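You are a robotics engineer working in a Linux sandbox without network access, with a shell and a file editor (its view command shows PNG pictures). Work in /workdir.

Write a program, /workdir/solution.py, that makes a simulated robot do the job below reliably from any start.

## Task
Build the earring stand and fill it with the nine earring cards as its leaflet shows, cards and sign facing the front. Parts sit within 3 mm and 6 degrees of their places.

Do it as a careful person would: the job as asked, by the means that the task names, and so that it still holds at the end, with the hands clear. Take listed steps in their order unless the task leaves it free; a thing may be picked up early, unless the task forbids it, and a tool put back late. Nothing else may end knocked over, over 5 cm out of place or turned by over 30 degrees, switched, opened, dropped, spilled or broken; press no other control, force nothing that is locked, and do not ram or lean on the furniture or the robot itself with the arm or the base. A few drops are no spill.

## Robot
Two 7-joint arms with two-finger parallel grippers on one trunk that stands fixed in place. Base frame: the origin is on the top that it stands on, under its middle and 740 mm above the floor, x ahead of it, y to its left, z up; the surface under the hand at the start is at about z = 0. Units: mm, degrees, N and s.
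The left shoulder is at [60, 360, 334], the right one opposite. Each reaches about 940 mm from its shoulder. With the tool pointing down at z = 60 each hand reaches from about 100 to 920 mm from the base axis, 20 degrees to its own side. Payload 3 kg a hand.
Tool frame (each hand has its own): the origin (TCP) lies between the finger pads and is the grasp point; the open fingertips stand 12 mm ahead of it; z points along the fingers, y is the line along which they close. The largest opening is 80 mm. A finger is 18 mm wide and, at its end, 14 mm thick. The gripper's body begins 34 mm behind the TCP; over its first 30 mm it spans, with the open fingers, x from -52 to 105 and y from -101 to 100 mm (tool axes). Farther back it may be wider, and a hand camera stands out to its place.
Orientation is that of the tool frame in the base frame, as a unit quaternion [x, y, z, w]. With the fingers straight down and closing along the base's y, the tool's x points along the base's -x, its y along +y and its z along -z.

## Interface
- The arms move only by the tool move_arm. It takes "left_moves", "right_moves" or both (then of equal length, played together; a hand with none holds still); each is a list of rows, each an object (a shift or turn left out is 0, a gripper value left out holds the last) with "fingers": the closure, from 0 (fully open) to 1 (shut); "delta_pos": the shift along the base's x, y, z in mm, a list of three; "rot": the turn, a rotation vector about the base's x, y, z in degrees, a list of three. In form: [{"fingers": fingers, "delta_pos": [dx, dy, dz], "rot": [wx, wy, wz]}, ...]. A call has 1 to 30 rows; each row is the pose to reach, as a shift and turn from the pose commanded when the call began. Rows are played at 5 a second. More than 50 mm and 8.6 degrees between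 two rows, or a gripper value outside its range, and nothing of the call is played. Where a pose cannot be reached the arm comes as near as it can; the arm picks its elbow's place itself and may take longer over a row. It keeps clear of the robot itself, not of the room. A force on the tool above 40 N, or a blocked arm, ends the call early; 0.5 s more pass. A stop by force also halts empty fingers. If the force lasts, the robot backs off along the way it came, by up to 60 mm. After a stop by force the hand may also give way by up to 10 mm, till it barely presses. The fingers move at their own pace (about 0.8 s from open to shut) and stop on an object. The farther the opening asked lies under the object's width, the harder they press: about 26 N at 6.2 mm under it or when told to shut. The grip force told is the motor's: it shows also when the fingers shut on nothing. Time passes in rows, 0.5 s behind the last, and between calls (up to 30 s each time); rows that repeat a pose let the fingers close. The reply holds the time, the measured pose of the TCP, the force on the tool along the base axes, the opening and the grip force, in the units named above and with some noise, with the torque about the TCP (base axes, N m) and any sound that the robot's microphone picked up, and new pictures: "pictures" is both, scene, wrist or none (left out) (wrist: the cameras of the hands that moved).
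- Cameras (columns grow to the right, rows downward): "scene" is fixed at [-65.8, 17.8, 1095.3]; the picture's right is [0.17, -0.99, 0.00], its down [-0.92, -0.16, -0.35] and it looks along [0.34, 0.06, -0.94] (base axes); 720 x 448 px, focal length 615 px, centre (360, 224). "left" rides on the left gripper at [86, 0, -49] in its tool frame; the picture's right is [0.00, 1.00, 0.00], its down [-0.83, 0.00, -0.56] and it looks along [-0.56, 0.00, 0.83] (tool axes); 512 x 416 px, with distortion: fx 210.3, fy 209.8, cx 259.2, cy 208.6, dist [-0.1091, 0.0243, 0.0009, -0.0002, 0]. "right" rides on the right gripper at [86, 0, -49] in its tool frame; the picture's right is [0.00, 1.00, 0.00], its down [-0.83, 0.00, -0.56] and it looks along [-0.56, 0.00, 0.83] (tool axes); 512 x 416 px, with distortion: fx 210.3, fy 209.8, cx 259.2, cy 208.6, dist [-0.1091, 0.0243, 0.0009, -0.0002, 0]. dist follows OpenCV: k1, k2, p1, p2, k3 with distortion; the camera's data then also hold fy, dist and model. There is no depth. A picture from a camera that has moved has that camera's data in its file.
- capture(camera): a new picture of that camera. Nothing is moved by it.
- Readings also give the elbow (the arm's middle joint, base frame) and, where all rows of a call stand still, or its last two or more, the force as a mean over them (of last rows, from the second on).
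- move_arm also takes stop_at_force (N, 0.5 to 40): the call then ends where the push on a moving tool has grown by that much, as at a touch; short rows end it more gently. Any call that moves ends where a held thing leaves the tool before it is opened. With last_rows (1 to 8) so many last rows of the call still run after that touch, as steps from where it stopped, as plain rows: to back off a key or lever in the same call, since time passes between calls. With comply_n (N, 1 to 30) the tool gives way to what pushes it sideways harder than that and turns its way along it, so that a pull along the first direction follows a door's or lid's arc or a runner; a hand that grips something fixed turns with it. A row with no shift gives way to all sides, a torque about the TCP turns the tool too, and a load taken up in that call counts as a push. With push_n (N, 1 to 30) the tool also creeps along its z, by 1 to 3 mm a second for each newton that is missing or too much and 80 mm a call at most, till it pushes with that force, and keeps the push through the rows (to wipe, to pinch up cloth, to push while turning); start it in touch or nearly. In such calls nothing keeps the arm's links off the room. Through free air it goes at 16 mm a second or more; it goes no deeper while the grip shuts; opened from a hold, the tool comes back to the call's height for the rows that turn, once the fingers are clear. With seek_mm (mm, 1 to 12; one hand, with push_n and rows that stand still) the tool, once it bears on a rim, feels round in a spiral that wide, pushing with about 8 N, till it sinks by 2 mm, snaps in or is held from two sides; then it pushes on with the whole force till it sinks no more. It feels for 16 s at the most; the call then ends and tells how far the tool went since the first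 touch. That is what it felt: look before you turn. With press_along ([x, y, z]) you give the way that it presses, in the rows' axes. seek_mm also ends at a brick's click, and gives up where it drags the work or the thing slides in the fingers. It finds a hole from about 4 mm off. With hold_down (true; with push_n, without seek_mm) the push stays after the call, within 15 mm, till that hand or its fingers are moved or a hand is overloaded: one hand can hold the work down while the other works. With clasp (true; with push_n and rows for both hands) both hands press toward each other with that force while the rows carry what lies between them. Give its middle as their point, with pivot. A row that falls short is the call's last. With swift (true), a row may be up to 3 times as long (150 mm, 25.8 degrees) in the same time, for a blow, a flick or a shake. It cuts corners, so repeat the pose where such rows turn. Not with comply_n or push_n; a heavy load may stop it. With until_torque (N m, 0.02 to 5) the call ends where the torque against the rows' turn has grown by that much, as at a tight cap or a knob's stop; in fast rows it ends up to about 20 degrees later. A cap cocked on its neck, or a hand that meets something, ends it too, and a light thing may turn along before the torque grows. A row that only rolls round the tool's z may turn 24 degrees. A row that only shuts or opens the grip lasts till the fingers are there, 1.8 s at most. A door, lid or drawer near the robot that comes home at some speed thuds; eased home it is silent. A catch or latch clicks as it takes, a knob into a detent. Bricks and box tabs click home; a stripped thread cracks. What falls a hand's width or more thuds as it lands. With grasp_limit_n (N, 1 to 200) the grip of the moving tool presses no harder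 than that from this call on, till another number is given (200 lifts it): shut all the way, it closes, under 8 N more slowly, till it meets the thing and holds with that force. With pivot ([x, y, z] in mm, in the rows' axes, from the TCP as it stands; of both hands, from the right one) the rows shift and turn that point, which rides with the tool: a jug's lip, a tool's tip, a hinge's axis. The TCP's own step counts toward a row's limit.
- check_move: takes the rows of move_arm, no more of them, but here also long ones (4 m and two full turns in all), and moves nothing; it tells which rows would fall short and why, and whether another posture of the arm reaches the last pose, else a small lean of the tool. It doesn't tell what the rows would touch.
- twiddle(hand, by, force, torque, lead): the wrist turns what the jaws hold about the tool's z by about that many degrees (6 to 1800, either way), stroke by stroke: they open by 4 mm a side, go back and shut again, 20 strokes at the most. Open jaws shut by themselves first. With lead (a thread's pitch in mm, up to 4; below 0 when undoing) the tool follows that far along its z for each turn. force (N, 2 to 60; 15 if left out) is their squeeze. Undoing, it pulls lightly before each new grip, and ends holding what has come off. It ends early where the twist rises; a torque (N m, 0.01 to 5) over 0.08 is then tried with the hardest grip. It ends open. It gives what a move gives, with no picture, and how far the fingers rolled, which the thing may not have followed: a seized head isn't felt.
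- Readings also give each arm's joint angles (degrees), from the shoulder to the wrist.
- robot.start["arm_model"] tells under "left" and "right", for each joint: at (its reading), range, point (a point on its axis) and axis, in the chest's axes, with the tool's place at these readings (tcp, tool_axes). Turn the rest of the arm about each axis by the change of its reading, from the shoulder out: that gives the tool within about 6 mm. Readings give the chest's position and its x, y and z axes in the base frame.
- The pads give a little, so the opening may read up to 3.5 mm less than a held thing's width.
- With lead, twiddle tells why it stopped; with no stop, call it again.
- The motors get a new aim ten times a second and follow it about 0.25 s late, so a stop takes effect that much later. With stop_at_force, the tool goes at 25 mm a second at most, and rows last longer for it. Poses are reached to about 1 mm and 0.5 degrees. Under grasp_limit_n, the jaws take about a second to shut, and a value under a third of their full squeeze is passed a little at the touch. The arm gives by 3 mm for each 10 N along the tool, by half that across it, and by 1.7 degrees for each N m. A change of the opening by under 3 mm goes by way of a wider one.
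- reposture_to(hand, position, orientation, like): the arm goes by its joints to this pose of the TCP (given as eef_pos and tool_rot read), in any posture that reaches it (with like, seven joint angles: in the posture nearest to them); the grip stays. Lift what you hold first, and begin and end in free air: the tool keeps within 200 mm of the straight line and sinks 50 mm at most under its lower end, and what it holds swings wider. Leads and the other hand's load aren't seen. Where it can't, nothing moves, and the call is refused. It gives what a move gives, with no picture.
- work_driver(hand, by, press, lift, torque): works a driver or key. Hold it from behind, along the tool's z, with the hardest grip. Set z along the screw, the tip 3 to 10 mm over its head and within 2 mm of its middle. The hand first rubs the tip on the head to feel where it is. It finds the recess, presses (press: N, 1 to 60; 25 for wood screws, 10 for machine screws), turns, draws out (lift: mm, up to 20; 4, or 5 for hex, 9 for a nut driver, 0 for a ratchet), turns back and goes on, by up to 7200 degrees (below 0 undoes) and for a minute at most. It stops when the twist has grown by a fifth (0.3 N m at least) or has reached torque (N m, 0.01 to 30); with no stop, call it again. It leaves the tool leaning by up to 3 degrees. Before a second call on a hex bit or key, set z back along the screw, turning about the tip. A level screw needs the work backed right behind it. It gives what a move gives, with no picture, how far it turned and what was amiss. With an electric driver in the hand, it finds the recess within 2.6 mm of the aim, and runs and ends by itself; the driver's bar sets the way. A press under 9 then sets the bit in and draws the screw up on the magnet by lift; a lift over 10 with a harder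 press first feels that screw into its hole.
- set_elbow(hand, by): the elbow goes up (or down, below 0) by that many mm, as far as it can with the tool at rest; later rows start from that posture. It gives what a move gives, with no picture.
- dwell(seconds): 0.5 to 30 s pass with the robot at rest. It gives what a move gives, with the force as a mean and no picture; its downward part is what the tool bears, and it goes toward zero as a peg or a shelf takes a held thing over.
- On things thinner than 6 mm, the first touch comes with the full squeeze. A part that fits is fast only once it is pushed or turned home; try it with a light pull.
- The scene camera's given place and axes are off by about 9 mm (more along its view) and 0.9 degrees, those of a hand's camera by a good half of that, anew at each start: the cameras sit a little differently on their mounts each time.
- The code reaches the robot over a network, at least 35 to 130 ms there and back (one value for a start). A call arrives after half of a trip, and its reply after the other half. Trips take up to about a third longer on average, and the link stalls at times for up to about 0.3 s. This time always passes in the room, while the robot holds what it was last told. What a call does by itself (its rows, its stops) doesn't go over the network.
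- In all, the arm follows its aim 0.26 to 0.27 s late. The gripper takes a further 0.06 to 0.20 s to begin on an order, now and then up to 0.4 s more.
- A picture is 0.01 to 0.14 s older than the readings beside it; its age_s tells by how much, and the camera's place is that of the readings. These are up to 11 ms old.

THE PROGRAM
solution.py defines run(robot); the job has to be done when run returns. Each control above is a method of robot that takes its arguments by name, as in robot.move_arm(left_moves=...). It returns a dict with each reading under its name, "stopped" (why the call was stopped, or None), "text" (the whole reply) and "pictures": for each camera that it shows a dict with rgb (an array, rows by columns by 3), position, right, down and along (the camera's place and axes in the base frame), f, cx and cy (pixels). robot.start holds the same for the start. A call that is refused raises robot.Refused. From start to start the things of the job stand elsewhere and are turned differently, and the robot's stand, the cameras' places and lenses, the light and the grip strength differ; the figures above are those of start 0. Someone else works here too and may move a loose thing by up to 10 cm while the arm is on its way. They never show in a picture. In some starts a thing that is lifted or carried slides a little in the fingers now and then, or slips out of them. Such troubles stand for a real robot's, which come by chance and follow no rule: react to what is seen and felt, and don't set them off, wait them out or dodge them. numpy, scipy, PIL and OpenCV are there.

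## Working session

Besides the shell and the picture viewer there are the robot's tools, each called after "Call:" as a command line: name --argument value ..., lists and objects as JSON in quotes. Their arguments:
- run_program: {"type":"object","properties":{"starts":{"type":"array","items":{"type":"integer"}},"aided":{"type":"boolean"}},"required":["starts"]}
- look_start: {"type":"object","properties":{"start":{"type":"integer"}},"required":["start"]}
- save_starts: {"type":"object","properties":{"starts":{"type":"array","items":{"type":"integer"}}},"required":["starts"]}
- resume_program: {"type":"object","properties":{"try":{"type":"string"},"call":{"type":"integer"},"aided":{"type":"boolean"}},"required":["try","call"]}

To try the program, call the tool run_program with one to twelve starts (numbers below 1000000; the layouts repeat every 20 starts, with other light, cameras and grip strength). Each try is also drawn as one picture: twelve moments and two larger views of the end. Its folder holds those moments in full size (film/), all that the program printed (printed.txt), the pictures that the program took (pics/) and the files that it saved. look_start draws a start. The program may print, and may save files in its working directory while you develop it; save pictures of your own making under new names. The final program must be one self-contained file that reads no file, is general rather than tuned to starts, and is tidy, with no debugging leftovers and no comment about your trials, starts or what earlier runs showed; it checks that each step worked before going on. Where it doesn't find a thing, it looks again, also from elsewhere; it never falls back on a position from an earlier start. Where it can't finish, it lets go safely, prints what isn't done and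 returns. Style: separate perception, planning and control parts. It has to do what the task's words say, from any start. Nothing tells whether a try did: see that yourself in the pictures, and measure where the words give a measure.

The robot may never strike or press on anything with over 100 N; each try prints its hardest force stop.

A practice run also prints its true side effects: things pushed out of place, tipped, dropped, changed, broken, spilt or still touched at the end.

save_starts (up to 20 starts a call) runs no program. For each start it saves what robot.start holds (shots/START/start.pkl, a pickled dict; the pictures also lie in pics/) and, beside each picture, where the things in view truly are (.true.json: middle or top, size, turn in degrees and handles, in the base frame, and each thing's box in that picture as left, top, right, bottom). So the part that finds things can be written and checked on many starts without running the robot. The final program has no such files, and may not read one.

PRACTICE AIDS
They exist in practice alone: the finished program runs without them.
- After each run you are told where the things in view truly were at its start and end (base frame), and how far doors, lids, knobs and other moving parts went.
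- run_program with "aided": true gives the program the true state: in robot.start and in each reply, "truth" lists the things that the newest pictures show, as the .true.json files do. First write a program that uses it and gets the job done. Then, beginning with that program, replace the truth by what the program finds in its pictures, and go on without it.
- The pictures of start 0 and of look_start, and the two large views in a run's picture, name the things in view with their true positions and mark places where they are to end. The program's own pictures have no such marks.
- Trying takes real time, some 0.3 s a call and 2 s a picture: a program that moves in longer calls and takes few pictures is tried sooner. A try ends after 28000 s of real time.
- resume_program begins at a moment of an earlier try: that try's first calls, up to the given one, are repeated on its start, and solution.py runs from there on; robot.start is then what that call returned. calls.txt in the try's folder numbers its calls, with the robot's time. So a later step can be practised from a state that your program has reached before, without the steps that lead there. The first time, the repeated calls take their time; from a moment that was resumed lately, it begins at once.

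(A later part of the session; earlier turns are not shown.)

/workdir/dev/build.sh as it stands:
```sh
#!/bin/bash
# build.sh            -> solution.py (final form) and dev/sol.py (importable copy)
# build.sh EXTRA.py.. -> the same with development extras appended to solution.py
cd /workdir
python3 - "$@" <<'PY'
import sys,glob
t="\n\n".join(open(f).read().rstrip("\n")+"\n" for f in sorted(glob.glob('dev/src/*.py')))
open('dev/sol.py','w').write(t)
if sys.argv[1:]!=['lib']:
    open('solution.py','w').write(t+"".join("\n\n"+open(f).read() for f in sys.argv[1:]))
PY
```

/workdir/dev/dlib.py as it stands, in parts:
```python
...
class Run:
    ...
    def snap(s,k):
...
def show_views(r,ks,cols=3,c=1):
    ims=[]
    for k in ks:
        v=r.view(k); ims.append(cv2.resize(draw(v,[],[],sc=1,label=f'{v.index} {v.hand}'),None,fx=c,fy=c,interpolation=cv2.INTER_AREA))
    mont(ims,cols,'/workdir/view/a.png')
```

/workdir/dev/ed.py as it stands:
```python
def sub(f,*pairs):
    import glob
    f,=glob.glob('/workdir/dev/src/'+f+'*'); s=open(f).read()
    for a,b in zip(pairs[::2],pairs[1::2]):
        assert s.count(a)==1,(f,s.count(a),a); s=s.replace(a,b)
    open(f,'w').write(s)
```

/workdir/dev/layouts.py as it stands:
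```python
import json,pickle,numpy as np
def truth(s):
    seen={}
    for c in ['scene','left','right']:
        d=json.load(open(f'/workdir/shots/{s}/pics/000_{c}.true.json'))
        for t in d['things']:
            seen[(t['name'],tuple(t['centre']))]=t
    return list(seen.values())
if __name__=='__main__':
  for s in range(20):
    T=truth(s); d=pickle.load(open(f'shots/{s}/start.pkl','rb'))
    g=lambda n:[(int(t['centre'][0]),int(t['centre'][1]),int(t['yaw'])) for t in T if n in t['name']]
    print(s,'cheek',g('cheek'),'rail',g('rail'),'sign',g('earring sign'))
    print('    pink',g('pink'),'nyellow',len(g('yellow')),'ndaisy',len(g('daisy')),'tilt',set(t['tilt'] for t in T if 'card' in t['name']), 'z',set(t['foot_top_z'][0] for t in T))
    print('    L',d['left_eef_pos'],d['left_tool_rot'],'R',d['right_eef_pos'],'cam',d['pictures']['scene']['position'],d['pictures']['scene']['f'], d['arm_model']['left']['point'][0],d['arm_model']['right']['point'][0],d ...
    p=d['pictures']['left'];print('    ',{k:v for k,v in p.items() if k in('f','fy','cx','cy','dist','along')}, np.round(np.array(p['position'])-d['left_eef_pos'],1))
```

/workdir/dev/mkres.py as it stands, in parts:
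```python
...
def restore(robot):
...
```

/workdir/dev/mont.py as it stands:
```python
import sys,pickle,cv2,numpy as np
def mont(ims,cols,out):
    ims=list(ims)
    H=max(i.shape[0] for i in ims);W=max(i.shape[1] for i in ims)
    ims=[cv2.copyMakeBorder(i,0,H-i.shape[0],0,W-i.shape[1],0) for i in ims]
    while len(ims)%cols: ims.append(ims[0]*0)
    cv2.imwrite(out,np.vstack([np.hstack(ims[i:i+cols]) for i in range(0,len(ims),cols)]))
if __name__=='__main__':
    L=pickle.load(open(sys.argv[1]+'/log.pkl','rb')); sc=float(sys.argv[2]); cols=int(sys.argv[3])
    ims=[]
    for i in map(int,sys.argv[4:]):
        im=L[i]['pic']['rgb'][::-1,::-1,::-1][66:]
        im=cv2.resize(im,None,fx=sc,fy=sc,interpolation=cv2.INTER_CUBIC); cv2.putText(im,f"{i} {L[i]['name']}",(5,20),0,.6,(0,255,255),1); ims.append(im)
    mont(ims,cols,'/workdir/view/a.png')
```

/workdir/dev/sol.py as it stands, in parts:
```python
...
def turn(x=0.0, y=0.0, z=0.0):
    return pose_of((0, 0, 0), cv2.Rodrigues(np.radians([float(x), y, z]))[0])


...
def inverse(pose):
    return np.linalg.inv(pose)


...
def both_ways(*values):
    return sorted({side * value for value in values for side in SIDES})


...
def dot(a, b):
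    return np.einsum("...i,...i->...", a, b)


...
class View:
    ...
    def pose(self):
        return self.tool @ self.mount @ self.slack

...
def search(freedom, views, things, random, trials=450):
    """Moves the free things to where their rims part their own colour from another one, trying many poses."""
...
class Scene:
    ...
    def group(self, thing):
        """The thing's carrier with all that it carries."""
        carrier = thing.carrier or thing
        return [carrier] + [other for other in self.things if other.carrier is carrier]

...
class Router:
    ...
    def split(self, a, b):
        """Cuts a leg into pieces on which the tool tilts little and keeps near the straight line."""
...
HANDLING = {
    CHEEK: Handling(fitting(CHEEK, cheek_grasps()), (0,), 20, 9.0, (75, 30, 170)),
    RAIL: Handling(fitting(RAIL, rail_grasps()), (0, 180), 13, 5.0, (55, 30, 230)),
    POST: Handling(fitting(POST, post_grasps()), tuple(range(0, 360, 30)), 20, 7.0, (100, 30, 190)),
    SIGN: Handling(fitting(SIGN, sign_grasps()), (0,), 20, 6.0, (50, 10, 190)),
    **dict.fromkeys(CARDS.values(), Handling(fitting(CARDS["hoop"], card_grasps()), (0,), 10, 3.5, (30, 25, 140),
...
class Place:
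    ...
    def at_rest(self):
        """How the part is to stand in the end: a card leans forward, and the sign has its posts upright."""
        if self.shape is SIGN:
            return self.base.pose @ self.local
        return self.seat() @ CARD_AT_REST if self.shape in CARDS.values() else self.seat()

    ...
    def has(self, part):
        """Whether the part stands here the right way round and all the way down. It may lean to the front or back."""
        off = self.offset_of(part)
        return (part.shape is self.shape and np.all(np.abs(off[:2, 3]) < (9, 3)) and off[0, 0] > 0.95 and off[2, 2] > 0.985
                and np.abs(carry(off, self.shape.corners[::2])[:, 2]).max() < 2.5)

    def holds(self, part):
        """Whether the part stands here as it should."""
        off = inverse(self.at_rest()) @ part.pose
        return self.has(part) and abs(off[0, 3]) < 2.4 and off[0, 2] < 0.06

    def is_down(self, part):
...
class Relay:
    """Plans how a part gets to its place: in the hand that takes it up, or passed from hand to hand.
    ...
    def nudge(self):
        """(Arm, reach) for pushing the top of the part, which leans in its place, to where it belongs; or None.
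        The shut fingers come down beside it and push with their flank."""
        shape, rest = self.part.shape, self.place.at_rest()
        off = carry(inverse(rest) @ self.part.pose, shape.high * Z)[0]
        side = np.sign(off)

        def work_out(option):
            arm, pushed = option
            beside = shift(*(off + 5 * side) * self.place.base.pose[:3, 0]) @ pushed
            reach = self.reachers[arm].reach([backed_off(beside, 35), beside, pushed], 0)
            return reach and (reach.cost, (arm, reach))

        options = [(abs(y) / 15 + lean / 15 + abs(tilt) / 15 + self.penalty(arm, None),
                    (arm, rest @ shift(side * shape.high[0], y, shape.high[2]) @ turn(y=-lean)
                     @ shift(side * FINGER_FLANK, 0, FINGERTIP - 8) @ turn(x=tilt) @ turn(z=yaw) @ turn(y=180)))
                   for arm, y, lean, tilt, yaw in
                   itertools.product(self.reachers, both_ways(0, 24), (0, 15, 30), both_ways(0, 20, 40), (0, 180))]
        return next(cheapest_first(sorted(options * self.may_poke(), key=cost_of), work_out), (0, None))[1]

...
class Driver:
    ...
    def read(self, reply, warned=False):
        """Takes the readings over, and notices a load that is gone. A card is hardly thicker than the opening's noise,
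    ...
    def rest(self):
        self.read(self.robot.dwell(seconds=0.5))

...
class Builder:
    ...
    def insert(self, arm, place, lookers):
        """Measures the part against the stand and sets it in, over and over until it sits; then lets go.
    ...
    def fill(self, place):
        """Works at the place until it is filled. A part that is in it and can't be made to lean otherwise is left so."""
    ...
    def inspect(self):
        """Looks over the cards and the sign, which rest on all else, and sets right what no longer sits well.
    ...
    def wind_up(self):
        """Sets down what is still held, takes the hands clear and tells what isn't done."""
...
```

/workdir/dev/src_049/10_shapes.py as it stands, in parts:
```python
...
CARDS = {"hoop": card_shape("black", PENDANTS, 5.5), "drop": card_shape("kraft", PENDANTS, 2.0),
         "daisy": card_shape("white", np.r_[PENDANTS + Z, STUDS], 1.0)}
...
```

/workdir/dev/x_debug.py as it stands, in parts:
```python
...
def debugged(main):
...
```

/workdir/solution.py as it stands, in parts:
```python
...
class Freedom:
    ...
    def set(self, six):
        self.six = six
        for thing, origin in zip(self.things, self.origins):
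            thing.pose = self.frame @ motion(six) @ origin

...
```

```bash
cd /workdir && cat dev/src/40_control.py
```

```text
# ======================================================================================================
# Control
# ======================================================================================================

TOUCHED, LOST, SHORT, LEANT = "as much as was asked", "left the tool", "out of reach", "leant on something"


def rows_to(start, goal, pace):
    """The rows of a straight move by `pace` mm a row, and two more in which the tool settles."""
    step = np.r_[goal[:3, 3] - start[:3, 3], six_of(goal @ inverse(start))[3:]]
    count = int(np.clip(np.ceil(max(length(step[:3]) / pace, length(step[3:]) / 3)), 1, 28))
    return [{"delta_pos": (step[:3] * share).tolist(), "rot": (step[3:] * share).tolist()}
            for share in np.minimum(np.arange(1, count + 3) / count, 1)]


def has_leant(arm, reply):
    return any(arm.hand in line and LEANT in line for line in reply["text"].splitlines())


class Driver:
    """Moves the arms, takes pictures and keeps the scene in step with the readings."""

    def __init__(self, robot):
        self.robot = robot
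        start = robot.start
        arms = {hand: Arm(hand, Chain(start["arm_model"][hand], start["chest position"])) for hand in HANDS}
        self.scene = Scene(arms)
        self.read(start)
        for arm in arms.values():
            arm.aim = arm.tool

    def read(self, reply, warned=False):
        """Takes the readings over, and notices a load that is gone. A card is hardly thicker than the opening's noise,
        so unless the robot has warned of a loss, the fingers must be all but shut for that."""
        for hand, arm in self.scene.arms.items():
            arm.tool = pose_of(reply[hand + "_eef_pos"], Rotation.from_quat(reply[hand + "_tool_rot"]).as_matrix())
            arm.joints = np.array(reply[hand + "_joint angles"], float)
            arm.opening = reply[hand + "_width"]
            arm.force = np.array(reply.get(hand + "_mean force", reply[hand + "_wrist_force"]))
        if arm := self.scene.loaded_arm():
            part = arm.load
            part.pose = arm.tool @ arm.grip
            if arm.opening < (0.45 if warned else 0.15) * part.shape.size.min():
                arm.load, part.pose = None, shift(z=-part.corners[:, 2].min()) @ part.pose
                raise Trouble(f"the {part.name} slipped out of the fingers")

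    def hindrance(self, reply, arm, goal):
        """Reads the reply to a move. Returns what stopped the move or cut it short, or None."""
        hindrance = reply["stopped"] or (SHORT if SHORT in reply["text"] else None)
        try:
            self.read(reply)
        finally:
            arm.aim = arm.tool if hindrance else goal
        if hindrance and LOST in hindrance:
            self.read(self.robot.dwell(seconds=1.0), warned=True)
        return hindrance

    def play(self, arm, rows, goal, **options):
        return self.hindrance(self.robot.move_arm(**{arm.hand + "_moves": rows}, **options), arm, goal)

    def turn_joints(self, arm, joints):
        tool = arm.chain.tools(joints)[0]
        reply = self.robot.reposture_to(hand=arm.hand, position=tool[:3, 3].tolist(), like=joints.tolist(),
                                        orientation=Rotation.from_matrix(tool[:3, :3]).as_quat().tolist())
        if hindrance := self.hindrance(reply, arm, tool):
            return hindrance
        return LEANT if has_leant(arm, reply) and has_leant(arm, self.robot.dwell(seconds=0.5)) else None

    def rest(self):
        self.read(self.robot.dwell(seconds=0.5))

    def look(self, arm):
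        return self.view_in(self.robot.capture(camera=arm.hand), arm)

    def view_in(self, reply, arm):
        picture = reply["pictures"][arm.hand]
        axes = Rotation.from_matrix(np.transpose([picture[key] for key in ("right", "down", "along")])).as_matrix()
        tool = pose_of(arm.tool[:3, 3], axes @ GIVEN_MOUNT[:3, :3].T)
        own = Solids.join([HAND, finger_solids(arm.opening)]).at(tool)
        cover = Solids.join([own, Solids.balls(arm.chain.foot()), self.scene.partner(arm).solids()])
        return View(picture, tool, arm.mount, cover, table_colour_in(self.robot.start["pictures"][arm.hand]))

    def reposture(self, arm, joints, halvings=3):
        """Turns the joints evenly to a posture, in smaller steps if that is refused. Tells whether the arm got there.
        An arm that meets something goes back."""
        start = arm.joints
        try:
            hindrance = self.turn_joints(arm, joints)
        except self.robot.Refused:
            return halvings > 0 and all(self.reposture(arm, step, halvings - 1) for step in ((start + joints) / 2, joints))
        if hindrance and LOST not in hindrance:
            arm.knocks.append(arm.joints)
            with contextlib.suppress(self.robot.Refused):
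                self.turn_joints(arm, start)
            raise Knock(f"the {arm.hand} arm was stopped on its way")
        return not hindrance and arm.chain.are_alike(arm.joints, joints)

    def travel(self, arm, goal):
        """Takes the arm to a posture through free air. Tells whether it got there."""
        barred = []
        while len(barred) < 4:
            route = Router(self.scene, arm, goal, barred).route()
            if route is None:
                break
            legs = itertools.pairwise([arm.joints, *route])
            missed = next((leg for leg in legs if not self.reposture(arm, leg[1])), None)
            if missed is None:
                return True
            barred.append(missed)
        return False

    def go(self, arm, goal):
        """Takes the arm to a posture, by way of its parking place if need be."""
        if not (self.travel(arm, goal) or self.park(arm) and self.travel(arm, goal)):
            raise Trouble(f"the {arm.hand} arm finds no way")

    def glide(self, arm, goal, pace=6.0, guard=None):
        """Moves the tool straight to a pose, by `pace` mm a row.
        With a guard, tells whether a push of so many N, or the end of the arm's reach, stopped it."""
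        start = arm.aim
        hindrance = self.play(arm, rows_to(start, goal, pace), goal, **({"stop_at_force": guard} if guard else {}))
        if guard and hindrance and (TOUCHED in hindrance or hindrance == SHORT):
            way = unit((goal - start)[:3, 3])
            on_line = pose_of(start[:3, 3] + way * dot(way, (arm.tool - start)[:3, 3]), arm.tool[:3, :3])
            arm.aim = on_line if apart(on_line, arm.tool)[0] < 2 else arm.tool
            return True
        if hindrance and LOST in hindrance:
            return self.glide(arm, goal, pace, guard)
        if hindrance or max(apart(arm.tool, goal)) > 6:
            raise Knock(f"the {arm.hand} hand did not get through")
        return False

    def wipe(self, arm, slide, force):
        """Moves the tool along while it keeps pressing down; slowly at first, so that it can follow a slope."""
        for stretch, pace in ((20 * unit(slide), 0.7), (slide - 20 * unit(slide), 3)):
            goal = shift(*stretch) @ arm.aim
            hindrance = self.play(arm, rows_to(arm.aim, goal, pace), goal, push_n=force, press_along=[0, 0, -1])
            arm.aim = arm.tool
            if hindrance:
                raise Knock(f"the {arm.hand} hand did not get through")

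    def feel_slope(self, arm):
        """Presses the load lightly onto what it has met. Returns the way in which that pushes it aside:
        zero if it stands on a flat, None if it has come free."""
        start = arm.aim
        for down in (1.2, 2.4):
            self.glide(arm, shift(z=-down) @ start, 0.6)
            self.rest()
            if arm.force[2] > 2:
                break
        push = arm.force * (1, 1, 0)
        if arm.force[2] < 0.8:
            return None
        self.glide(arm, shift(z=0.5) @ start)
        return unit(push) * (length(push) > 0.5)

    def feel_seat(self, arm):
        """Tells whether the load stands on something, or does so a little lower down."""
        return arm.force[2] > 1.5 or self.glide(arm, shift(z=-2.5) @ arm.aim, 0.5, guard=2) or arm.force[2] > 1.5

    def set_fingers(self, arm, opening):
        for _ in range(2):
            if abs(opening - arm.opening) < 1 or not self.play(arm, [{"fingers": 1 - opening / WIDEST}] * 2, arm.aim):
                return

    def grip(self, arm, part, grasp):
        """Shuts the fingers on the part, which they bring to their middle, and checks its width."""
        off = six_of(inverse(gripping_pose(part, grasp)) @ arm.tool) * (1, 0, 1, 0, 1, 0)
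        self.set_fingers(arm, 0)
        if not max(grasp.width - 3.5, 0.3 * grasp.width) < arm.opening < grasp.width + 2.5:
            self.set_fingers(arm, grasp.opening)
            raise Trouble(f"the fingers missed the {part.name}")
        self.scene.partner(arm).load = part.carrier = None
        arm.load, arm.grasp, arm.grip = part, grasp, inverse(grasp.pose @ motion(off))

    def release(self, arm, part, retreat):
        """Opens the fingers, well clear of the part if there is room for that on the way to the retreat."""
        obstacles = self.scene.obstacles(arm, [part])
        way = [between(arm.tool, retreat, share) for share in np.linspace(0, 1, 7)]
        openings = np.minimum(arm.grasp.width + np.array([40, 26, RELEASE]), WIDEST).tolist()
        roomy = (opening for opening in openings if hand_room(finger_solids(opening), way, obstacles).min() > 5)
        arm.load = None
        self.set_fingers(arm, next(roomy, openings[-1]))

    def park(self, arm):
        return arm.chain.are_alike(arm.joints, PARKED) or self.travel(arm, PARKED)

    def make_way_for(self, arm):
        """Parks the other arm. This one steps aside for it if need be."""
        partner = self.scene.partner(arm)
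        if not (self.park(partner) or self.park(arm) and self.park(partner)):
            raise Trouble(f"the {partner.hand} arm finds no way aside")

    def aim_camera(self, arm, sights, subjects=(), partner_postures=None):
        """Takes the hand's camera to where it comes near one of the wishes. Tells whether it got there."""
        options = heapq.merge(*(viewpoints(self.scene, arm, sight, subjects, partner_postures) for sight in sights), key=cost_of)
        return any(self.travel(arm, joints) for _, joints in itertools.islice(options, 5))

    def clear_look(self, arm):
        """A picture from where the hand is, once it is at rest, with empty fingers wide open if there is room."""
        roomy = hand_room(finger_solids(WIDEST), [arm.tool], self.scene.obstacles(arm))[0] > 8
        if roomy and not arm.load and arm.opening < WIDEST - 2:
            self.set_fingers(arm, WIDEST)
        else:
            self.rest()
        return self.look(arm)
```

```bash
cd /workdir && grep -n "class Handling" -A32 dev/src/32_grasps.py; sed -n 20,100p dev/src/34_transfers.py; grep -n "def spares_for" -A10 dev/src/34_transfers.py; for r in 048_start158 045_start101 049_start184 046_start136; do echo == $r; grep -A1 "fit[0-9]* post" runs/$r/dbg.txt | grep "post\|holds" | tail -n 9 | cut -c1-120; done; cat dev/x_go.py dev/x_go1.py
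```

```text
95:class Handling:
96-    """How a kind of part is gripped and set in place."""
97-    grasps: list
98-    yaws: tuple        # turns about its upright that leave it the same
99-    depth: float       # from the first touch down to its seat
100-    push: float        # the force in N at which a descent stops
101-    sight: tuple       # azimuth to either side, dip and distance for the other hand's camera
102-    play: tuple = (0.6, 0.6, 0.8, 1.0, 1.0, 0.6)     # how far it may shift and turn in its seat
103-    fall: float = 1.5                                # how far above its seat it may be let go
104-
105-
106-HANDLING = {
107-    CHEEK: Handling(fitting(CHEEK, cheek_grasps()), (0,), 20, 9.0, (75, 30, 170)),
108-    RAIL: Handling(fitting(RAIL, rail_grasps()), (0, 180), 13, 5.0, (55, 30, 230)),
109-    POST: Handling(fitting(POST, post_grasps()), tuple(range(0, 360, 30)), 20, 7.0, (100, 30, 190)),
110-    SIGN: Handling(fitting(SIGN, sign_grasps()), (0,), 20, 6.0, (50, 10, 190)),
111-    **dict.fromkeys(CARDS.values(), Handling(fitting(CARDS["hoop"], card_grasps()), (0,), 10, 3.5, (30, 25, 140),
112-                                             (0.6, 0.8, 0.8, 1.0, 3.0, 0.8), 3.5)),
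113-}
114-
115-
116-def backed_off(tool, distance):
117-    return tool @ shift(z=-distance)
118-
119-
120-@functools.cache
121-def sharing(shape, grasp):
122-    """The grasps with which the other hand can come and hold a part that is held with this one."""
123-    grasps = HANDLING[shape].grasps
124-    hand = hand_solids(grasp.opening).at([grasp.pose, backed_off(grasp.pose, 30)])
125-    free = []
126-    for opening in {other.opening for other in grasps}:
127-        alike = [other for other in grasps if other.opening == opening]
@dataclass
class Reach:
    """A straight way for a hand, from a pose in free air to one at the work: the poses, postures and cost."""
    tools: list
    postures: list
    cost: float


class Reacher:
    """Judges straight ways for one arm that handles a part. The other arm is parked, or in the given postures."""

    def __init__(self, scene, arm, part, partner_postures=None):
        cards = [thing for thing in scene.things if thing.shape in CARDS.values() and thing is not part]
        firm = scene.obstacles(arm, [part, *cards], partner_postures or [PARKED])
        self.arm, self.part, self.deliveries = arm, part, {}
        # A card in a slot rocks out of the way: a little at any time, and farther for the hand's body if need be.
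        self.obstacles = Solids.join([firm, solids_of(cards).grown(-3)])
        self.give = 3.0 * (np.arange(len(self.obstacles.radius)) >= len(firm.radius))

    def reach(self, way, opening, tips=0.0):
        """The Reach along that way, or None. The fingers may meet something with their last `tips` mm."""
        hand = hand_solids(opening, FINGERTIP - tips)
        gaps = hand.at([*way, between(*way[-2:], 0.5)]).gaps(self.obstacles, 15).reshape(len(way) + 1, -1, len(self.give))
        body, fingers = gaps[:, :-6].min(), gaps[:, -6:].min()
        found = np.all(gaps[:, :-6] + self.give > 2) and fingers > 1.5 and best_postures(self.arm, way, hand, self.obstacles)
        tightness = 3 * (1 - body / 15) ** 2 + 6 * max(2 - body, 0) + 3 * max(1 - fingers / 5, 0) ** 2
        return Reach(way, found[1], tightness + found[0]) if found else None

    def fetch(self, grasp):
        """The way to take the part with that grasp, or None. A part that lies flat is taken with the tips on the ground."""
        tool = gripping_pose(self.part, grasp)
        tips = 4.5 if abs(self.part.pose[2, 2]) < 0.5 else 0.0
        if tool[2, 2] > 0.1 or grasp.rock and self.part.corners[:, 2].min() > 3:
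            return None
        reaches = [self.reach([raised(tool, lift), tool], grasp.opening, tips) for lift in (60, 36)]
        return min(filter(None, reaches), key=lambda reach: reach.cost + (reach is reaches[1]), default=None)

    def stroke(self, tool, slide=None):
        """The way to set the tips of the shut fingers down at that pose, slide them along and lift them; or None."""
        way = [tool] if slide is None else [shift(*share * slide) @ tool for share in np.linspace(0, 1, 7)]
        return self.reach([backed_off(way[0], 40), *way, backed_off(way[-1], 40)], 0, tips=6)

    def delivery(self, place, grasp):
        """The way to set the part in its place with that grasp, or None."""
        poses = [turn(z=yaw) @ grasp.pose for yaw in HANDLING[place.shape].yaws]
        key = place, min(tuple(pose.round(2).ravel()) for pose in poses)
        if key not in self.deliveries:
            reaches = [self.reach([place.above(place.hover) @ pose, place.above(0) @ pose], grasp.width + RELEASE)
                       for pose in poses if abs(pose[2, 1]) < 0.1]
            self.deliveries[key] = min(filter(None, reaches), key=lambda reach: reach.cost, default=None)
        return self.deliveries[key]


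def meeting_line(clutter):
    """The y at which the hands meet: midway between the arms, but not over the small things of others."""
    return min(range(-140, 141, 20), key=lambda y: abs(y) - 2 * clutter.distances(lattice(MEETING_XS, [y], [0])).min(initial=150))


def meeting_poses(giver, held, taken, y):
    """(Cost, pose) for the poses of a part between the arms at which each hand comes from its own side.
    A card is hard to make out if it faces the ceiling's light."""
    glare = 3 * (giver.load.shape in CARDS.values())
    wrists = [carry(grasp.pose, -150 * Z) for grasp in (held, taken)]
    level = pose_of((0, 0, 0), Rotation.align_vectors([giver.side * Y], [wrists[0] - wrists[1]])[0].as_matrix())
    level = level @ shift(*-(held.pose + taken.pose)[:3, 3] / 2)
    poses = []
    for x, z, yaw, roll in itertools.product(MEETING_XS, (230, 310, 400), both_ways(0, 25), range(0, 360, 30)):
        pose = shift(x, y, z) @ turn(z=yaw) @ turn(y=roll) @ level
        pointing = (pose @ (held.pose + taken.pose))[:3, 2] / 2
        poses.append((z / 150 + abs(yaw) / 50 - 2 * dot(pointing, unit(X - Z)) + glare * pose[2, 0] ** 4, pose))
    return sorted(poses, key=cost_of)[:120]


def upper_face(part):
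    """The normal, in the part's frame, of the face that looks most nearly upward."""
    return max(np.r_[np.eye(3), -np.eye(3)], key=lambda normal: dot(part.pose[2, :3], normal))


def laid_flat(part):
    """The pose of the part once it has sunk flat onto the table."""
    levelling = Rotation.align_vectors([Z], [part.pose[:3, :3] @ upper_face(part)])[0].as_rotvec(degrees=True)
268:def spares_for(scene, place):
269-    return [thing for thing in scene.things if thing.shape is place.shape and thing.carrier is not place.base]
270-
271-
272-def fetches_for(scene, place, failures=()):
273-    """Like Relay.fetches, for any spare part that suits the place. Parts that stand close to an arm's column
274-    count as cheaper, since they block their neighbours and can't be set in with just any grasp.
275-    So does a loose part that has given trouble, since it may lie in the way."""
276-    def fetches(part):
277-        distance = min(length((part.middle - arm.chain.shoulder)[:2]) for arm in scene.arms.values())
278-        bonus = np.interp(distance, (100, 208, 235), (16, 12, 0))
== 048_start158
 fit147 post [98, 99] [0.02 0.1 0.05 0.08 0.32 -0.01] agree 0.91 doubt 0.60
 fit148 post [100, 101] [0.1 -0.11 0.47 1.39 2.12 0. ] agree 0.93 doubt 0.76
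 holds [0.1 -0.11 0.47 1.39 2.12 0. ]
 fit151 post [103, 104] [-0.09 0.04 -0.05 0.01 0.02 0. ] agree 0.94 doubt 0.67
 fit152 post [105, 106] [0.31 0. -0.05 -0.1 0.14 0.01] agree 0.93 doubt 1.14
 holds [0.31 0. -0.05 -0.1 0.14 0.01]
 fit165 post [110, 111] [-0.24 0.11 -0.15 -0.88 -2.01 -0. ] agree 0.88 doubt 2.92
 fit166 post [110, 111] [0.07 -0.04 -0.24 0.38 -0.02 -0.01] agree 0.87 doubt 1.90
== 045_start101
 fit144 post [95, 96] [0.25 -0.05 -0.44 -0.17 0.18 -0.01] agree 0.93 doubt 0.67
 fit145 post [97, 98] [0.13 0.07 0.74 -0.12 -0. 0.02] agree 0.94 doubt 1.06
 holds [0.13 0.07 0.74 -0.12 -0. 0.02]
 fit148 post [100, 101] [0.21 -0. -0.36 -0.08 0.21 0. ] agree 0.91 doubt 0.67
 fit149 post [102, 103] [0.45 0.17 0.08 -1.63 -1.3 -0. ] agree 0.87 doubt 0.98
 holds [0.45 0.17 0.08 -1.63 -1.3 -0. ]
 fit162 post [107, 108] [0.21 0.04 -0.88 0.44 0.17 0.01] agree 0.90 doubt 2.62
 fit163 post [107, 108] [0.01 -0.01 0.19 0.09 0.1 0. ] agree 0.84 doubt 3.55
== 049_start184
 fit143 post [94, 95] [0.15 -0.11 -0.16 -0.02 0.1 -0. ] agree 0.96 doubt 0.52
 fit144 post [96, 97] [0.21 -0.33 0.08 -0.07 2. 0.01] agree 0.96 doubt 0.58
 holds [0.21 -0.33 0.08 -0.07 2. 0.01]
 fit147 post [99, 100] [0.14 -0.14 0.17 0.08 0.23 0. ] agree 0.92 doubt 0.67
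 fit149 post [101, 102] [0.01 -0.05 -0.09 -0.13 0.04 0. ] agree 0.94 doubt 0.68
 fit150 post [103, 104] [0.22 -0. -0.02 0.17 0.08 -0. ] agree 0.91 doubt 0.78
 holds [0.22 -0. -0.02 0.17 0.08 -0. ]
 fit182 post [129, 130] [-0.08 0.04 -0.24 -0.75 -1.54 -0. ] agree 0.81 doubt 3.77
 fit183 post [129, 130] [0.08 -0.01 0.06 -0.26 0.13 0. ] agree 0.89 doubt 3.53
== 046_start136
 fit150 post [102, 103] [-0.15 -0. -0.22 0. 0.07 -0. ] agree 0.89 doubt 0.66
 fit151 post [104, 105] [0.34 0.24 0.03 -1.22 -0.73 0. ] agree 0.86 doubt 1.08
 holds [0.34 0.24 0.03 -1.22 -0.73 0. ]
 fit164 post [109, 110] [0. 0.02 -0.44 -0.1 0.16 0. ] agree 0.87 doubt 3.61
 fit165 post [109, 110] [0.19 0. -0.15 -0.66 0.12 -0.01] agree 0.84 doubt 2.73
 fit168 post [111, 112] [-0.01 0.03 -0.15 -0.18 0.04 0. ] agree 0.86 doubt 3.61
 fit169 post [111, 112] [-0.04 0.02 -0.32 0.88 1.3 -0. ] agree 0.88 doubt 2.61
 fit173 post [115, 116] [-0. 0.06 0.23 -0.43 0.18 0. ] agree 0.88 doubt 3.07
 fit174 post [115, 116] [-0.21 0.17 -0.57 0.4 0.08 -0. ] agree 0.89 doubt 1.96
def _go(robot):
    b,place=restore(robot)
    try:
        for step in b.steps:
            todo=[p for p in step if not p.part]
            for p in easiest_order(b.scene,todo)[1]: b.fill(p)
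            if todo or place in step:
                for _ in range(3):
                    if b.inspect(): break
    except Trouble as e: print('Stopping',e)
    finally: b.wind_up()
run=debugged(_go)
def _go(robot):
    b,place=restore(robot)
    try:
        for step in [[place]]:
            todo=[p for p in step if not p.part]
            for p in easiest_order(b.scene,todo)[1]: b.fill(p)
            if todo or place in step:
                for _ in range(3):
                    if b.inspect(): break
    except Trouble as e: print('Stopping',e)
    finally: b.wind_up()
run=debugged(_go)
```

```bash
cd /workdir && python3 - <<'E'
import glob,re
import numpy as np
np.set_printoptions(suppress=True,precision=2)
for pat in ('(bottom|middle|top) rail','(left|right) post'):
  L=[]
  for d in sorted(glob.glob('runs/04*_start*/dbg.txt')):
    t=open(d).read()
    for m in re.finditer(r'^== '+pat+r' call.*?(?=^==)',t,re.S|re.M):
        h=re.findall(r'holds \[(.*?)\]',m.group(0))
        if h: L.append(np.array(h[-1].split(),float))
  print(pat,len(L)); print(np.percentile(L,[0,2,50,98,100],axis=0))
E
grep -n "def may_poke" -A5 dev/src/34_transfers.py; grep -n "def penalty" -A6 dev/src/34_transfers.py; grep -n "FINGER_FLANK" dev/src/*.py | head -3; grep -n "holds\|straighten" dev/x_debug.py dev/x_job.py; grep -n "def is_in_place" -A22 dev/src/50_survey.py
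```

```text
(bottom|middle|top) rail 240
[[-0.53 -0.95 -0.31 -0.27 -0.73 -0.34]
 [-0.42 -0.63 -0.24 -0.22 -0.45 -0.25]
 [ 0.12  0.06  0.28  0.    0.18 -0.01]
 [ 0.54  0.66  0.67  0.21  0.82  0.18]
 [ 0.68  0.78  0.75  0.71  1.09  0.33]]
(left|right) post 151
[[-0.21 -0.42 -0.78 -2.12 -1.3  -0.02]
 [-0.1  -0.28 -0.59 -0.64 -0.15 -0.02]
 [ 0.29  0.    0.07  0.    0.07  0.  ]
 [ 0.69  0.2   0.53  0.26  0.37  0.03]
 [ 0.76  0.24  0.74  1.39  2.12  0.04]]
174:    def may_poke(self):
175-        """Whether it is still worth while to try shut fingers on the part."""
176-        return sum(grasp is None for _, grasp in self.failed) < 4
177-
178-    def nudge(self):
179-        """(Arm, reach) for pushing the top of the part, which leans in its place, to where it belongs; or None.
138:    def penalty(self, arm, grasp):
139-        return sum(2 + 4 * (failed_grasp is grasp) for failed_arm, failed_grasp in self.failed if failed_arm is arm)
140-
141-    def holds(self):
142-        """Yields (cost still to come, hold) for the holds from which the part can get to its place, the cheapest first."""
143-        queue, order, done = [], itertools.count(), set()
144-
dev/src/10_shapes.py:139:FINGERTIP, FINGER_FLANK = 12.0, 9.0
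dev/src/34_transfers.py:113:                tip = -np.sign(attitude[2, :3].round(3)) * (FINGER_FLANK, FINGER_FLANK, FINGERTIP)
dev/src/34_transfers.py:193:                     @ shift(side * FINGER_FLANK, 0, FINGERTIP - 8) @ turn(x=tilt) @ turn(z=yaw) @ turn(y=180)))
dev/x_job.py:24:wrap(Place,'holds',lambda r,s,t:P(' holds' if r else 'NOTE not seated',six_of(inverse(s.seat())@t.pose@s.turn_of(t))))
dev/x_job.py:46:_pre(Builder,'straighten',lambda s,p,t,a,r:P('NOTE straighten',p.name,a.hand,'cost %.1f'%r.cost,_at(s)))
78:    def is_in_place(self, thing, views):
79-        """Tells whether the pictures show the thing's group where it was. If they don't, it is found in new ones."""
80-        before, vouched, self.vouched = thing.pose, self.vouched is thing, None
81-        agreed = self.refit(thing, views, (0,) if vouched else WIDER)
82-        if vouched or agreed > FOUND and max(apart(before, thing.pose)) < 5:
83-            return True
84-        self.look_again(thing, before)
85-        return False
86-
87-    def look_again(self, thing, expected):
88-        """Finds the thing's group in new pictures. If they show it at the expected pose, they vouch for it the next time."""
89-        self.find_moved(thing)
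90-        self.vouched = thing if max(apart(expected, thing.pose)) < 5 else None
91-
92-    def find_moved(self, thing):
93-        """Finds the group of a thing that may have been moved on the table."""
94-        group = self.scene.group(thing)
95-        carrier, others = group[0], [other for other in self.scene.things if other not in group]
96-        attitude = turn(z=-heading(carrier.pose)) @ shift(*-carrier.pose[:3, 3]) @ carrier.pose
97-
98-        def build(pose):
99-            return [replace(member, pose=pose @ inverse(carrier.pose) @ member.pose) for member in group]
100-
```

```bash
cd /workdir && dev/py - <<'E'
import sys; sys.path.insert(0,'dev')
from ed import sub
sub('32','''    fall: float = 1.5                                # how far above its seat it may be let go
''','''    fall: float = 1.5                                # how far above its seat it may be let go
    lean: float = 3.4                                # how far it may lean back, or any way that is the same to it
''','''20, 7.0, (100, 30, 190)),''','''20, 7.0, (100, 30, 190), lean=0.9),''')
sub('33','''    def holds(self, part):
        """Whether the part stands here as it should."""
        off = inverse(self.at_rest()) @ part.pose
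        return self.has(part) and abs(off[0, 3]) < 2.4 and off[0, 2] < 0.06
''','''    def rest_for(self, part):
        """Of the poses at rest that are the same to the part, the one whose x points most nearly where it leans."""
        rests = [self.at_rest() @ turn(z=yaw) for yaw in HANDLING[self.shape].yaws]
        return max(rests, key=lambda rest: dot(rest[:3, 0], part.pose[:3, 2]))

    def holds(self, part):
        """Whether the part stands here as it should."""
        off = inverse(self.rest_for(part)) @ part.pose
        return self.has(part) and abs(off[0, 3]) < 2.4 and np.degrees(off[0, 2]) < HANDLING[self.shape].lean
''')
sub('34','self.part.shape, self.place.at_rest()','self.part.shape, self.place.rest_for(self.part)',
 '(off + 5 * side) * self.place.base.pose[:3, 0])','(off + 5 * side) * rest[:2, 0])',
 '''both_ways(0, 20, 40), (0, 180))]''','''both_ways(0, 20, 40), (0, 180))
                   if abs(y) < shape.high[1]]''')
E
dev/build.sh lib; grep -n "CARD_SIZE\|def card_shape" -A2 dev/src/10_shapes.py | head; cat dev/mkres.py; dev/py - <<'E'
import sys; sys.path.insert(0,'dev')
from dlib import *
print(CARDS['hoop'].high)
import re
for n in ('49_194','49_183','49_191','49_192'):
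    r=Run(n); k=int(re.search(r'== sign call \d+ t \d+ snap (\d+)',open(r.dir+'/dbg.txt').read()).group(1))
    sc,places,_=r.snap(k)
    for pl in places[-3:-1]:
        part=pl.part; out=[]; t=time.time()
        for az in range(10,360,45):
            part.pose=pl.at_rest()@turn(z=az)@turn(y=3)@turn(z=-az)
            assert pl.has(part) and not pl.holds(part)
            o=Relay(sc,part,pl,[]).nudge(); out.append(o and f'{o[0].hand[0]}{o[1].cost:.1f}')
        part.pose=pl.at_rest(); assert pl.holds(part)
        print(n,pl.name,out,round(time.time()-t,1))
E
```

```text
96:def card_shape(material, earrings, boldness):
97-    front = Marking(-X, earrings, lattice([-1], both_ways(6, 20), (13, 53)), boldness)
98-    return Shape(material, [(-0.75, 0.75, -25, 25, 0, 66)], markings=[front], flips=HALF_TURNS, near_flips=[(90, 0, 0)],
# mkres.py RUN:SNAP ... -> dev/x_res.py : restores the scene of the snapshot whose joints match robot.start
from dlib import *
import base64,zlib
S=[]
for a in sys.argv[1:]:
    n,k=a.split(':'); r=Run(n); S.append(dict(e=r.d['snaps'][int(k)],start={k:r.d['start'][k] for k in('arm_model','chest position')},tc={h:r.tc(h) for h in HANDS},js=[c['after'] for c in r.d['calls'] if 'after' in c and abs(c['snap']-int(k))<2]))
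open('/workdir/dev/x_res.py','w').write('import base64,zlib\n_S=pickle.loads(zlib.decompress(base64.b64decode(%r)))\n'%base64.b64encode(zlib.compress(pickle.dumps(S)))+'''
def restore(robot):
    s=min(_S,key=lambda s:min(sum(np.abs(np.subtract(j[h],robot.start[h+'_joint angles'])).sum() for h in HANDS) for j in s['js'])); e=s['e']
    robot.start={**s['start'],**robot.start,'pictures':s['tc']}; globals()['table_colour_in']=lambda c,*a,_f=table_colour_in:_f(c,*a) if isinstance(c,dict) else c
    d=Driver(robot); b=Builder(d); sc=d.scene
    sh=lambda k:Shape('white',[k]) if isinstance(k,tuple) else CARDS[k] if k in CARDS else globals()[k]
    sc.things=[Thing(n,sh(k),p.copy()) for n,k,p in e['things']]; sc.fixtures=Solids(**e['fixtures']); sc.meeting_y=meeting_line(Solids(*(v[6:] for v in e['fixtures'].values()))); g=lambda i:None if i is None else sc.things[i]
    for t,c in zip(sc.things,e['carriers']): t.carrier=g(c)
    for h,a in e['arms'].items(): vars(sc.arms[h]).update(mount=a['mount'],grip=a['grip'],load=g(a['load']),grasp=a['grasp'] and Grasp(**a['grasp']))
    b.base=sc.things[0]; b.steps=leaflet_steps(b.base); places=list(itertools.chain(*b.steps))
    for p,i in zip(places,e['parts']): p.part=g(i)
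    DBG.update(scene=sc,builder=b,place=e['place']); d.rest()
    if a:=sc.loaded_arm(): b.touched=a.load
    return b,next(p for p in places if p.name==e['place'])
''')
[ 0.75 25.   66.  ]
49_194 left post ['l0.3', 'l0.5', 'l0.2', 'l0.7', 'l1.0', 'l0.5', 'l0.2', 'l0.2'] 0.2
49_194 right post ['l0.3', 'l0.3', 'l0.2', 'r0.3', 'r0.4', 'l0.3', 'l0.2', 'l0.3'] 0.2
49_183 left post ['l0.4', 'l0.3', 'l0.3', 'l0.3', 'l0.5', 'l0.3', 'l0.3', 'l0.3'] 0.1
49_183 right post ['r0.5', 'l0.3', 'l0.3', 'l0.3', 'l0.5', 'l1.0', 'l0.8', 'r1.2'] 0.2
49_191 left post ['l0.4', 'l0.3', 'l0.3', 'l0.4', 'l0.5', 'l0.3', 'l0.3', 'l0.3'] 0.2
49_191 right post ['l0.4', 'l0.3', 'l0.3', 'l0.3', 'l0.4', 'l0.3', 'l0.3', 'l0.4'] 0.1
49_192 left post ['l0.2', 'l0.4', 'l0.2', 'l0.2', 'l0.2', 'l0.3', 'l0.2', 'l0.2'] 0.1
49_192 right post ['l0.3', 'l0.5', 'l0.2', 'l0.8', 'l1.1', 'l0.5', 'l0.2', 'l0.2'] 0.2
```

```bash
cd /workdir && dev/py dev/mkres.py 49_194:74 && sed -i "s/return b,next(p for p in places if p.name==e\['place'\])/return b,next((p for p in places if p.name==e['place']),None)/" dev/x_res.py dev/mkres.py && cat > dev/x_tmp.py <<'E'
def _go(robot):
    b,place=restore(robot)
    p=b.steps[-2][1]; p.part.carrier=None; p.part=None
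    try:
        b.fill(p); b.fill(b.steps[-1][0]); b.inspect()
    except Trouble as e: print('Stopping',e)
    finally: b.wind_up()
run=debugged(_go)
E
dev/build.sh dev/x_debug.py dev/x_job.py dev/x_res.py dev/x_tmp.py
```

```text
(no output)
```

Call:
resume_program --try "049_start194" --call 1098

```text
start 194: the program ran to its end; ended at 1968 s after 78 calls; force stops 0; side effects: none; picture: runs/050_start194/film.png
truly, at the start (base frame, mm): stepped cheek middle [203.0, 172.0, 66.0], turned -96.0 degrees; sign post middle [303.0, 162.0, 112.0], turned -96.0 degrees; stepped cheek middle [198.0, 128.0, 66.0], turned -96.0 degrees; sign post middle [298.0, 118.0, 112.0], turned -96.0 degrees; slotted rail middle [354.0, 70.0, 10.0], turned 0.0 degrees; slotted rail middle [336.0, -8.0, 10.0], turned -9.0 degrees; slotted rail middle [243.0, -116.0, 10.0], turned 1.0 degrees; earring sign middle [403.0, 629.0, 18.0], turned -96.0 degrees; pink drop earring card middle [230.0, 559.0, 38.0], turned -81.0 degrees; daisy earring card middle [221.0, 617.0, 38.0], turned -81.0 degrees; pink drop earring card middle [275.0, 565.0, 38.0], turned -81.0 degrees; daisy earring card middle [266.0, 624.0, 38.0], turned -81.0 degrees; yellow hoop earring card middle [239.0, 500.0, 38.0], turned -81.0 degrees; daisy earring card middle [310.0, 631.0, 38.0], turned -81.0 degrees; yellow hoop earring card middle [284.0, 507.0, 38.0], turned -81.0 degrees; pink drop earring card middle [319.0, 572.0, 38.0], turned -81.0 degrees
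truly, at the end (base frame, mm): stepped cheek middle [322.0, 233.0, 66.0], turned -90.0 degrees; sign post middle [400.0, 270.0, 112.0], turned -60.0 degrees; stepped cheek middle [322.0, 427.0, 66.0], turned -90.0 degrees; sign post middle [400.0, 390.0, 112.0], turned -60.0 degrees; slotted rail middle [321.0, 330.0, 89.0], turned 90.0 degrees; slotted rail middle [274.0, 330.0, 55.0], turned 90.0 degrees; slotted rail middle [368.0, 330.0, 123.0], turned -90.0 degrees; earring sign middle [400.0, 329.0, 216.0], turned -90.0 degrees; pink drop earring card middle [270.0, 388.0, 87.0], turned -90.0 degrees; daisy earring card middle [317.0, 388.0, 121.0], turned -90.0 degrees; pink drop earring card middle [364.0, 330.0, 155.0], turned -90.0 degrees; daisy earring card middle [270.0, 330.0, 87.0], turned -90.0 degrees; yellow hoop earring card middle [364.0, 389.0, 155.0], turned -90.0 degrees; daisy earring card middle [317.0, 270.0, 121.0], turned -90.0 degrees; yellow hoop earring card middle [317.0, 330.0, 121.0], turned -90.0 degrees; pink drop earring card middle [270.0, 271.0, 87.0], turned -90.0 degrees
The stand is built and filled.
```

```bash
cd /workdir; grep -v "card\|flips" runs/050_start194/dbg.txt | cut -c1-160 | head -40; dev/py - <<'E'
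import sys; sys.path.insert(0,'dev')
from dlib import *
r=Run('50_194')
show_views(r,[0,1,2,3],cols=4,c=0.75)
E
```

```text
== right post call 1 t 1838 snap 0
NOTE straighten right post left cost 0.4 call 1 t 1838 snap 1
 fit0 base [0, 1] [-0.14 0.56 0. -0. -0. 0.04] agree 0.85 doubt 0.55
 glide 17 l togo [0.71 0.85 0.3 ] off [-0.71 -0.85 -0.3 ] [0. 0. -0.27] F [-0.5, 0.0, 0.6] w 0.2
 glide 18 l togo [0.32 0.19 -0.2 ] off [-0.32 -0.19 0.2 ] [-0.1 -0.06 -0.27] F [-0.5, -0.6, -0.2] w 0.2
 fit1 post [2, 3] [0.33 -0.26 0.04 0.08 0.12 -0.02] agree 0.87 doubt 0.90
 holds [0.33 -0.26 0.04 0.08 0.12 -0.02]
== sign call 24 t 1880 snap 2
 FETCH sign [403.18 629.01 0. ] left grasp [0. 0. 27.] [0. 0. -1.] w22 r0 cost 0.3 [-37. 22. -1. 147. 1. 11. 45.] call 24 t 1880 snap 3
 fit2 sign [4] [-0.26 0.48 0. 0. -0. -0.04] agree 0.93 doubt 0.68
 glide 34 l togo [0.61 0.19 0.3 ] off [-0.61 -0.19 -0.3 ] [-0. 0. -0.1] F [-0.7, -0.2, 0.2] w 39.8
 glide 35 l togo [-0.39 -0.01 -0.1 ] off [0.39 0.01 0.1 ] [-0. 0. -0.1] F [-0.6, -0.1, 0.9] w 39.8
 grip 21.6 F [-0.5, -0.2, 1.5] [-0.2, -0.01, 0.02]
 DELIVER left 3 cost 0.4 [-2. -33. 8. 161. 5. 52. 91.] call 37 t 1904 snap 4
 glide 40 l togo [-0.55 0.66 -0.6 ] off [0.55 -0.66 0.6 ] [0.08 -0.08 -0.05] F [0.2, 0.2, -0.8] w 21.6
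 fit3 base [5, 6] [0.21 0.73 -0. -0. -0. -0. ] agree 0.87 doubt 0.60
 fit4 post [5, 6] [0.03 -0.06 -0.26 0.49 -0.04 -0.01] agree 0.88 doubt 2.45
 fit5 post [5, 6] [0. -0.03 -0.16 0.4 -0.13 -0. ] agree 0.86 doubt 1.78
 fit6 sign [5, 6] [0.09 -0.15 -0.15 -0.03 0.15 -0.01] agree 0.86 doubt 0.53
 glide 54 l togo [-0.08 -0.16 -0.85] off [0.08 0.16 0.85] [-0.07 -0.05 -0.04] F [-0.1, -0.3, -0.6] w 21.6
 glide 55 l togo [-0.38 -0.56 -1.55] off [0.38 0.56 1.55] [-0.07 -0.05 -0.04] F [-0.6, -0.1, 2.2] w 21.6
 LOWER True h 0.0
 fit7 sign [7, 8] [0.71 -1.15 -0.1 0.03 0.07 0.03] agree 0.83 doubt 0.49
 holds [0.52 0.79 -0.1 0.03 0.07 0.03]
== inspect call 62 t 1940 snap 5
 fit8 base [9, 10] [-0.33 -0.16 0. -0. -0. 0.03] agree 0.86 doubt 0.54
 holds [0.37 0.35 -0.19 -0.1 -5.88 0.08]
 holds [0.4 0.31 0.14 -0.1 -6.07 0.11]
 holds [0.36 -0.19 -0.5 0.21 -6.19 0.22]
 holds [-0.32 -0.08 1.02 -0.08 -6.14 -0.71]
 holds [-0.02 -0.04 0.62 0.07 -6.19 -0.01]
 holds [-0.01 -0. 0.69 0.2 -6.36 0.22]
 holds [0.21 0.08 0.31 0. -5.56 -0.21]
 holds [-0.35 0.34 0.81 -0.36 -5.45 -0.14]
 holds [-0.15 0.45 0.38 -0.47 -5.67 -0.2 ]
 fit18 sign [9, 10] [0.7 -1.11 0.37 0.13 -0.01 0.22] agree 0.84 doubt 0.79
 holds [0.52 0.83 0.37 0.13 -0.01 0.22]
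END cpu 11 s, 11 views, 78 calls, t 1968
```

View /workdir/view/a.png

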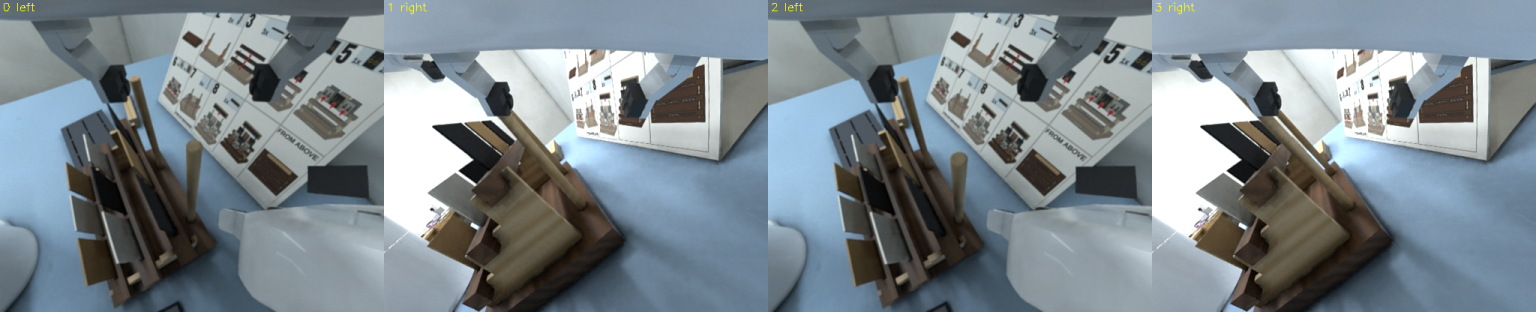

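```bash
cd /workdir && cp -r dev/src dev/src_051 && dev/build.sh && wc solution.py && awk 'length>131{print FILENAME": "FNR": "length}' solution.py; grep -n "open(\|pickle\|imwrite\|imread\|truth\|DBG\|import \|np.load\|time\.\|print(" solution.py; grep -n -i "start [0-9]\|trial\b\|earlier run\|practice\|debug\|TODO" solution.py; python3 - <<'E'
import ast,collections,re
s=open('solution.py').read(); t=ast.parse(s)
names=[n.name for n in ast.walk(t) if isinstance(n,(ast.FunctionDef,ast.ClassDef))]
names+=[x.id for n in t.body if isinstance(n,ast.Assign) for g in n.targets for x in ast.walk(g) if isinstance(x,ast.Name)]
names+=[a.asname or a.name for n in t.body if isinstance(n,(ast.Import,ast.ImportFrom)) for a in n.names]
print('unused',[n for n in set(names) if len(re.findall(r'\b'+n+r'\b',s))<2])
E
sed -n 1,30p solution.py; grep -n "^# [A-Z].*" -B1 solution.py | grep -A1 "=====" | grep -v "====\|^--"; md5sum solution.py
```

```text
  2570  15887 132120 solution.py
solution.py: 316: 132
solution.py: 1821: 132
6:import contextlib
7:import functools
8:import heapq
9:import itertools
10:from dataclasses import dataclass, field, replace
12:import cv2
13:import numpy as np
14:from scipy.spatial.transform import Rotation
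2180:        """Finds the thing's group in new pictures. If they show it at the expected pose, they vouch for it the next time."""
2518:                print(f"{place.name}: {trouble}")
2560:        print("Not done: " + ", ".join(missing) if missing else "The stand is built and filled.")
2568:        print(f"Stopping: {trouble}")
unused ['__post_init__']
"""Builds the earring stand and fills it with its nine cards, as the leaflet shows.

The file has five parts: geometry, the shapes of the kit and of the robot, perception, planning and control.
The job at the end ties them together. Lengths are in mm, angles in degrees, poses are 4 x 4 matrices.
"""
import contextlib
import functools
import heapq
import itertools
from dataclasses import dataclass, field, replace

import cv2
import numpy as np
from scipy.spatial.transform import Rotation

HANDS = ("left", "right")
OTHER = {"left": "right", "right": "left"}
SIDES = (1, -1)
X, Y, Z = np.eye(3)


class Trouble(Exception):
    """A step did not work out."""


class Knock(Trouble):
    """A hand or its load met something where nothing should be."""


# ======================================================================================================
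31:# Geometry
194:# Shapes. A part's origin is the middle of its foot; on the finished stand its x points to the back.
376:# Perception
974:# Planning
1886:# Control
2094:# The job
3bab2ad9a72e61d66f76d10341f74d9f  solution.py
```

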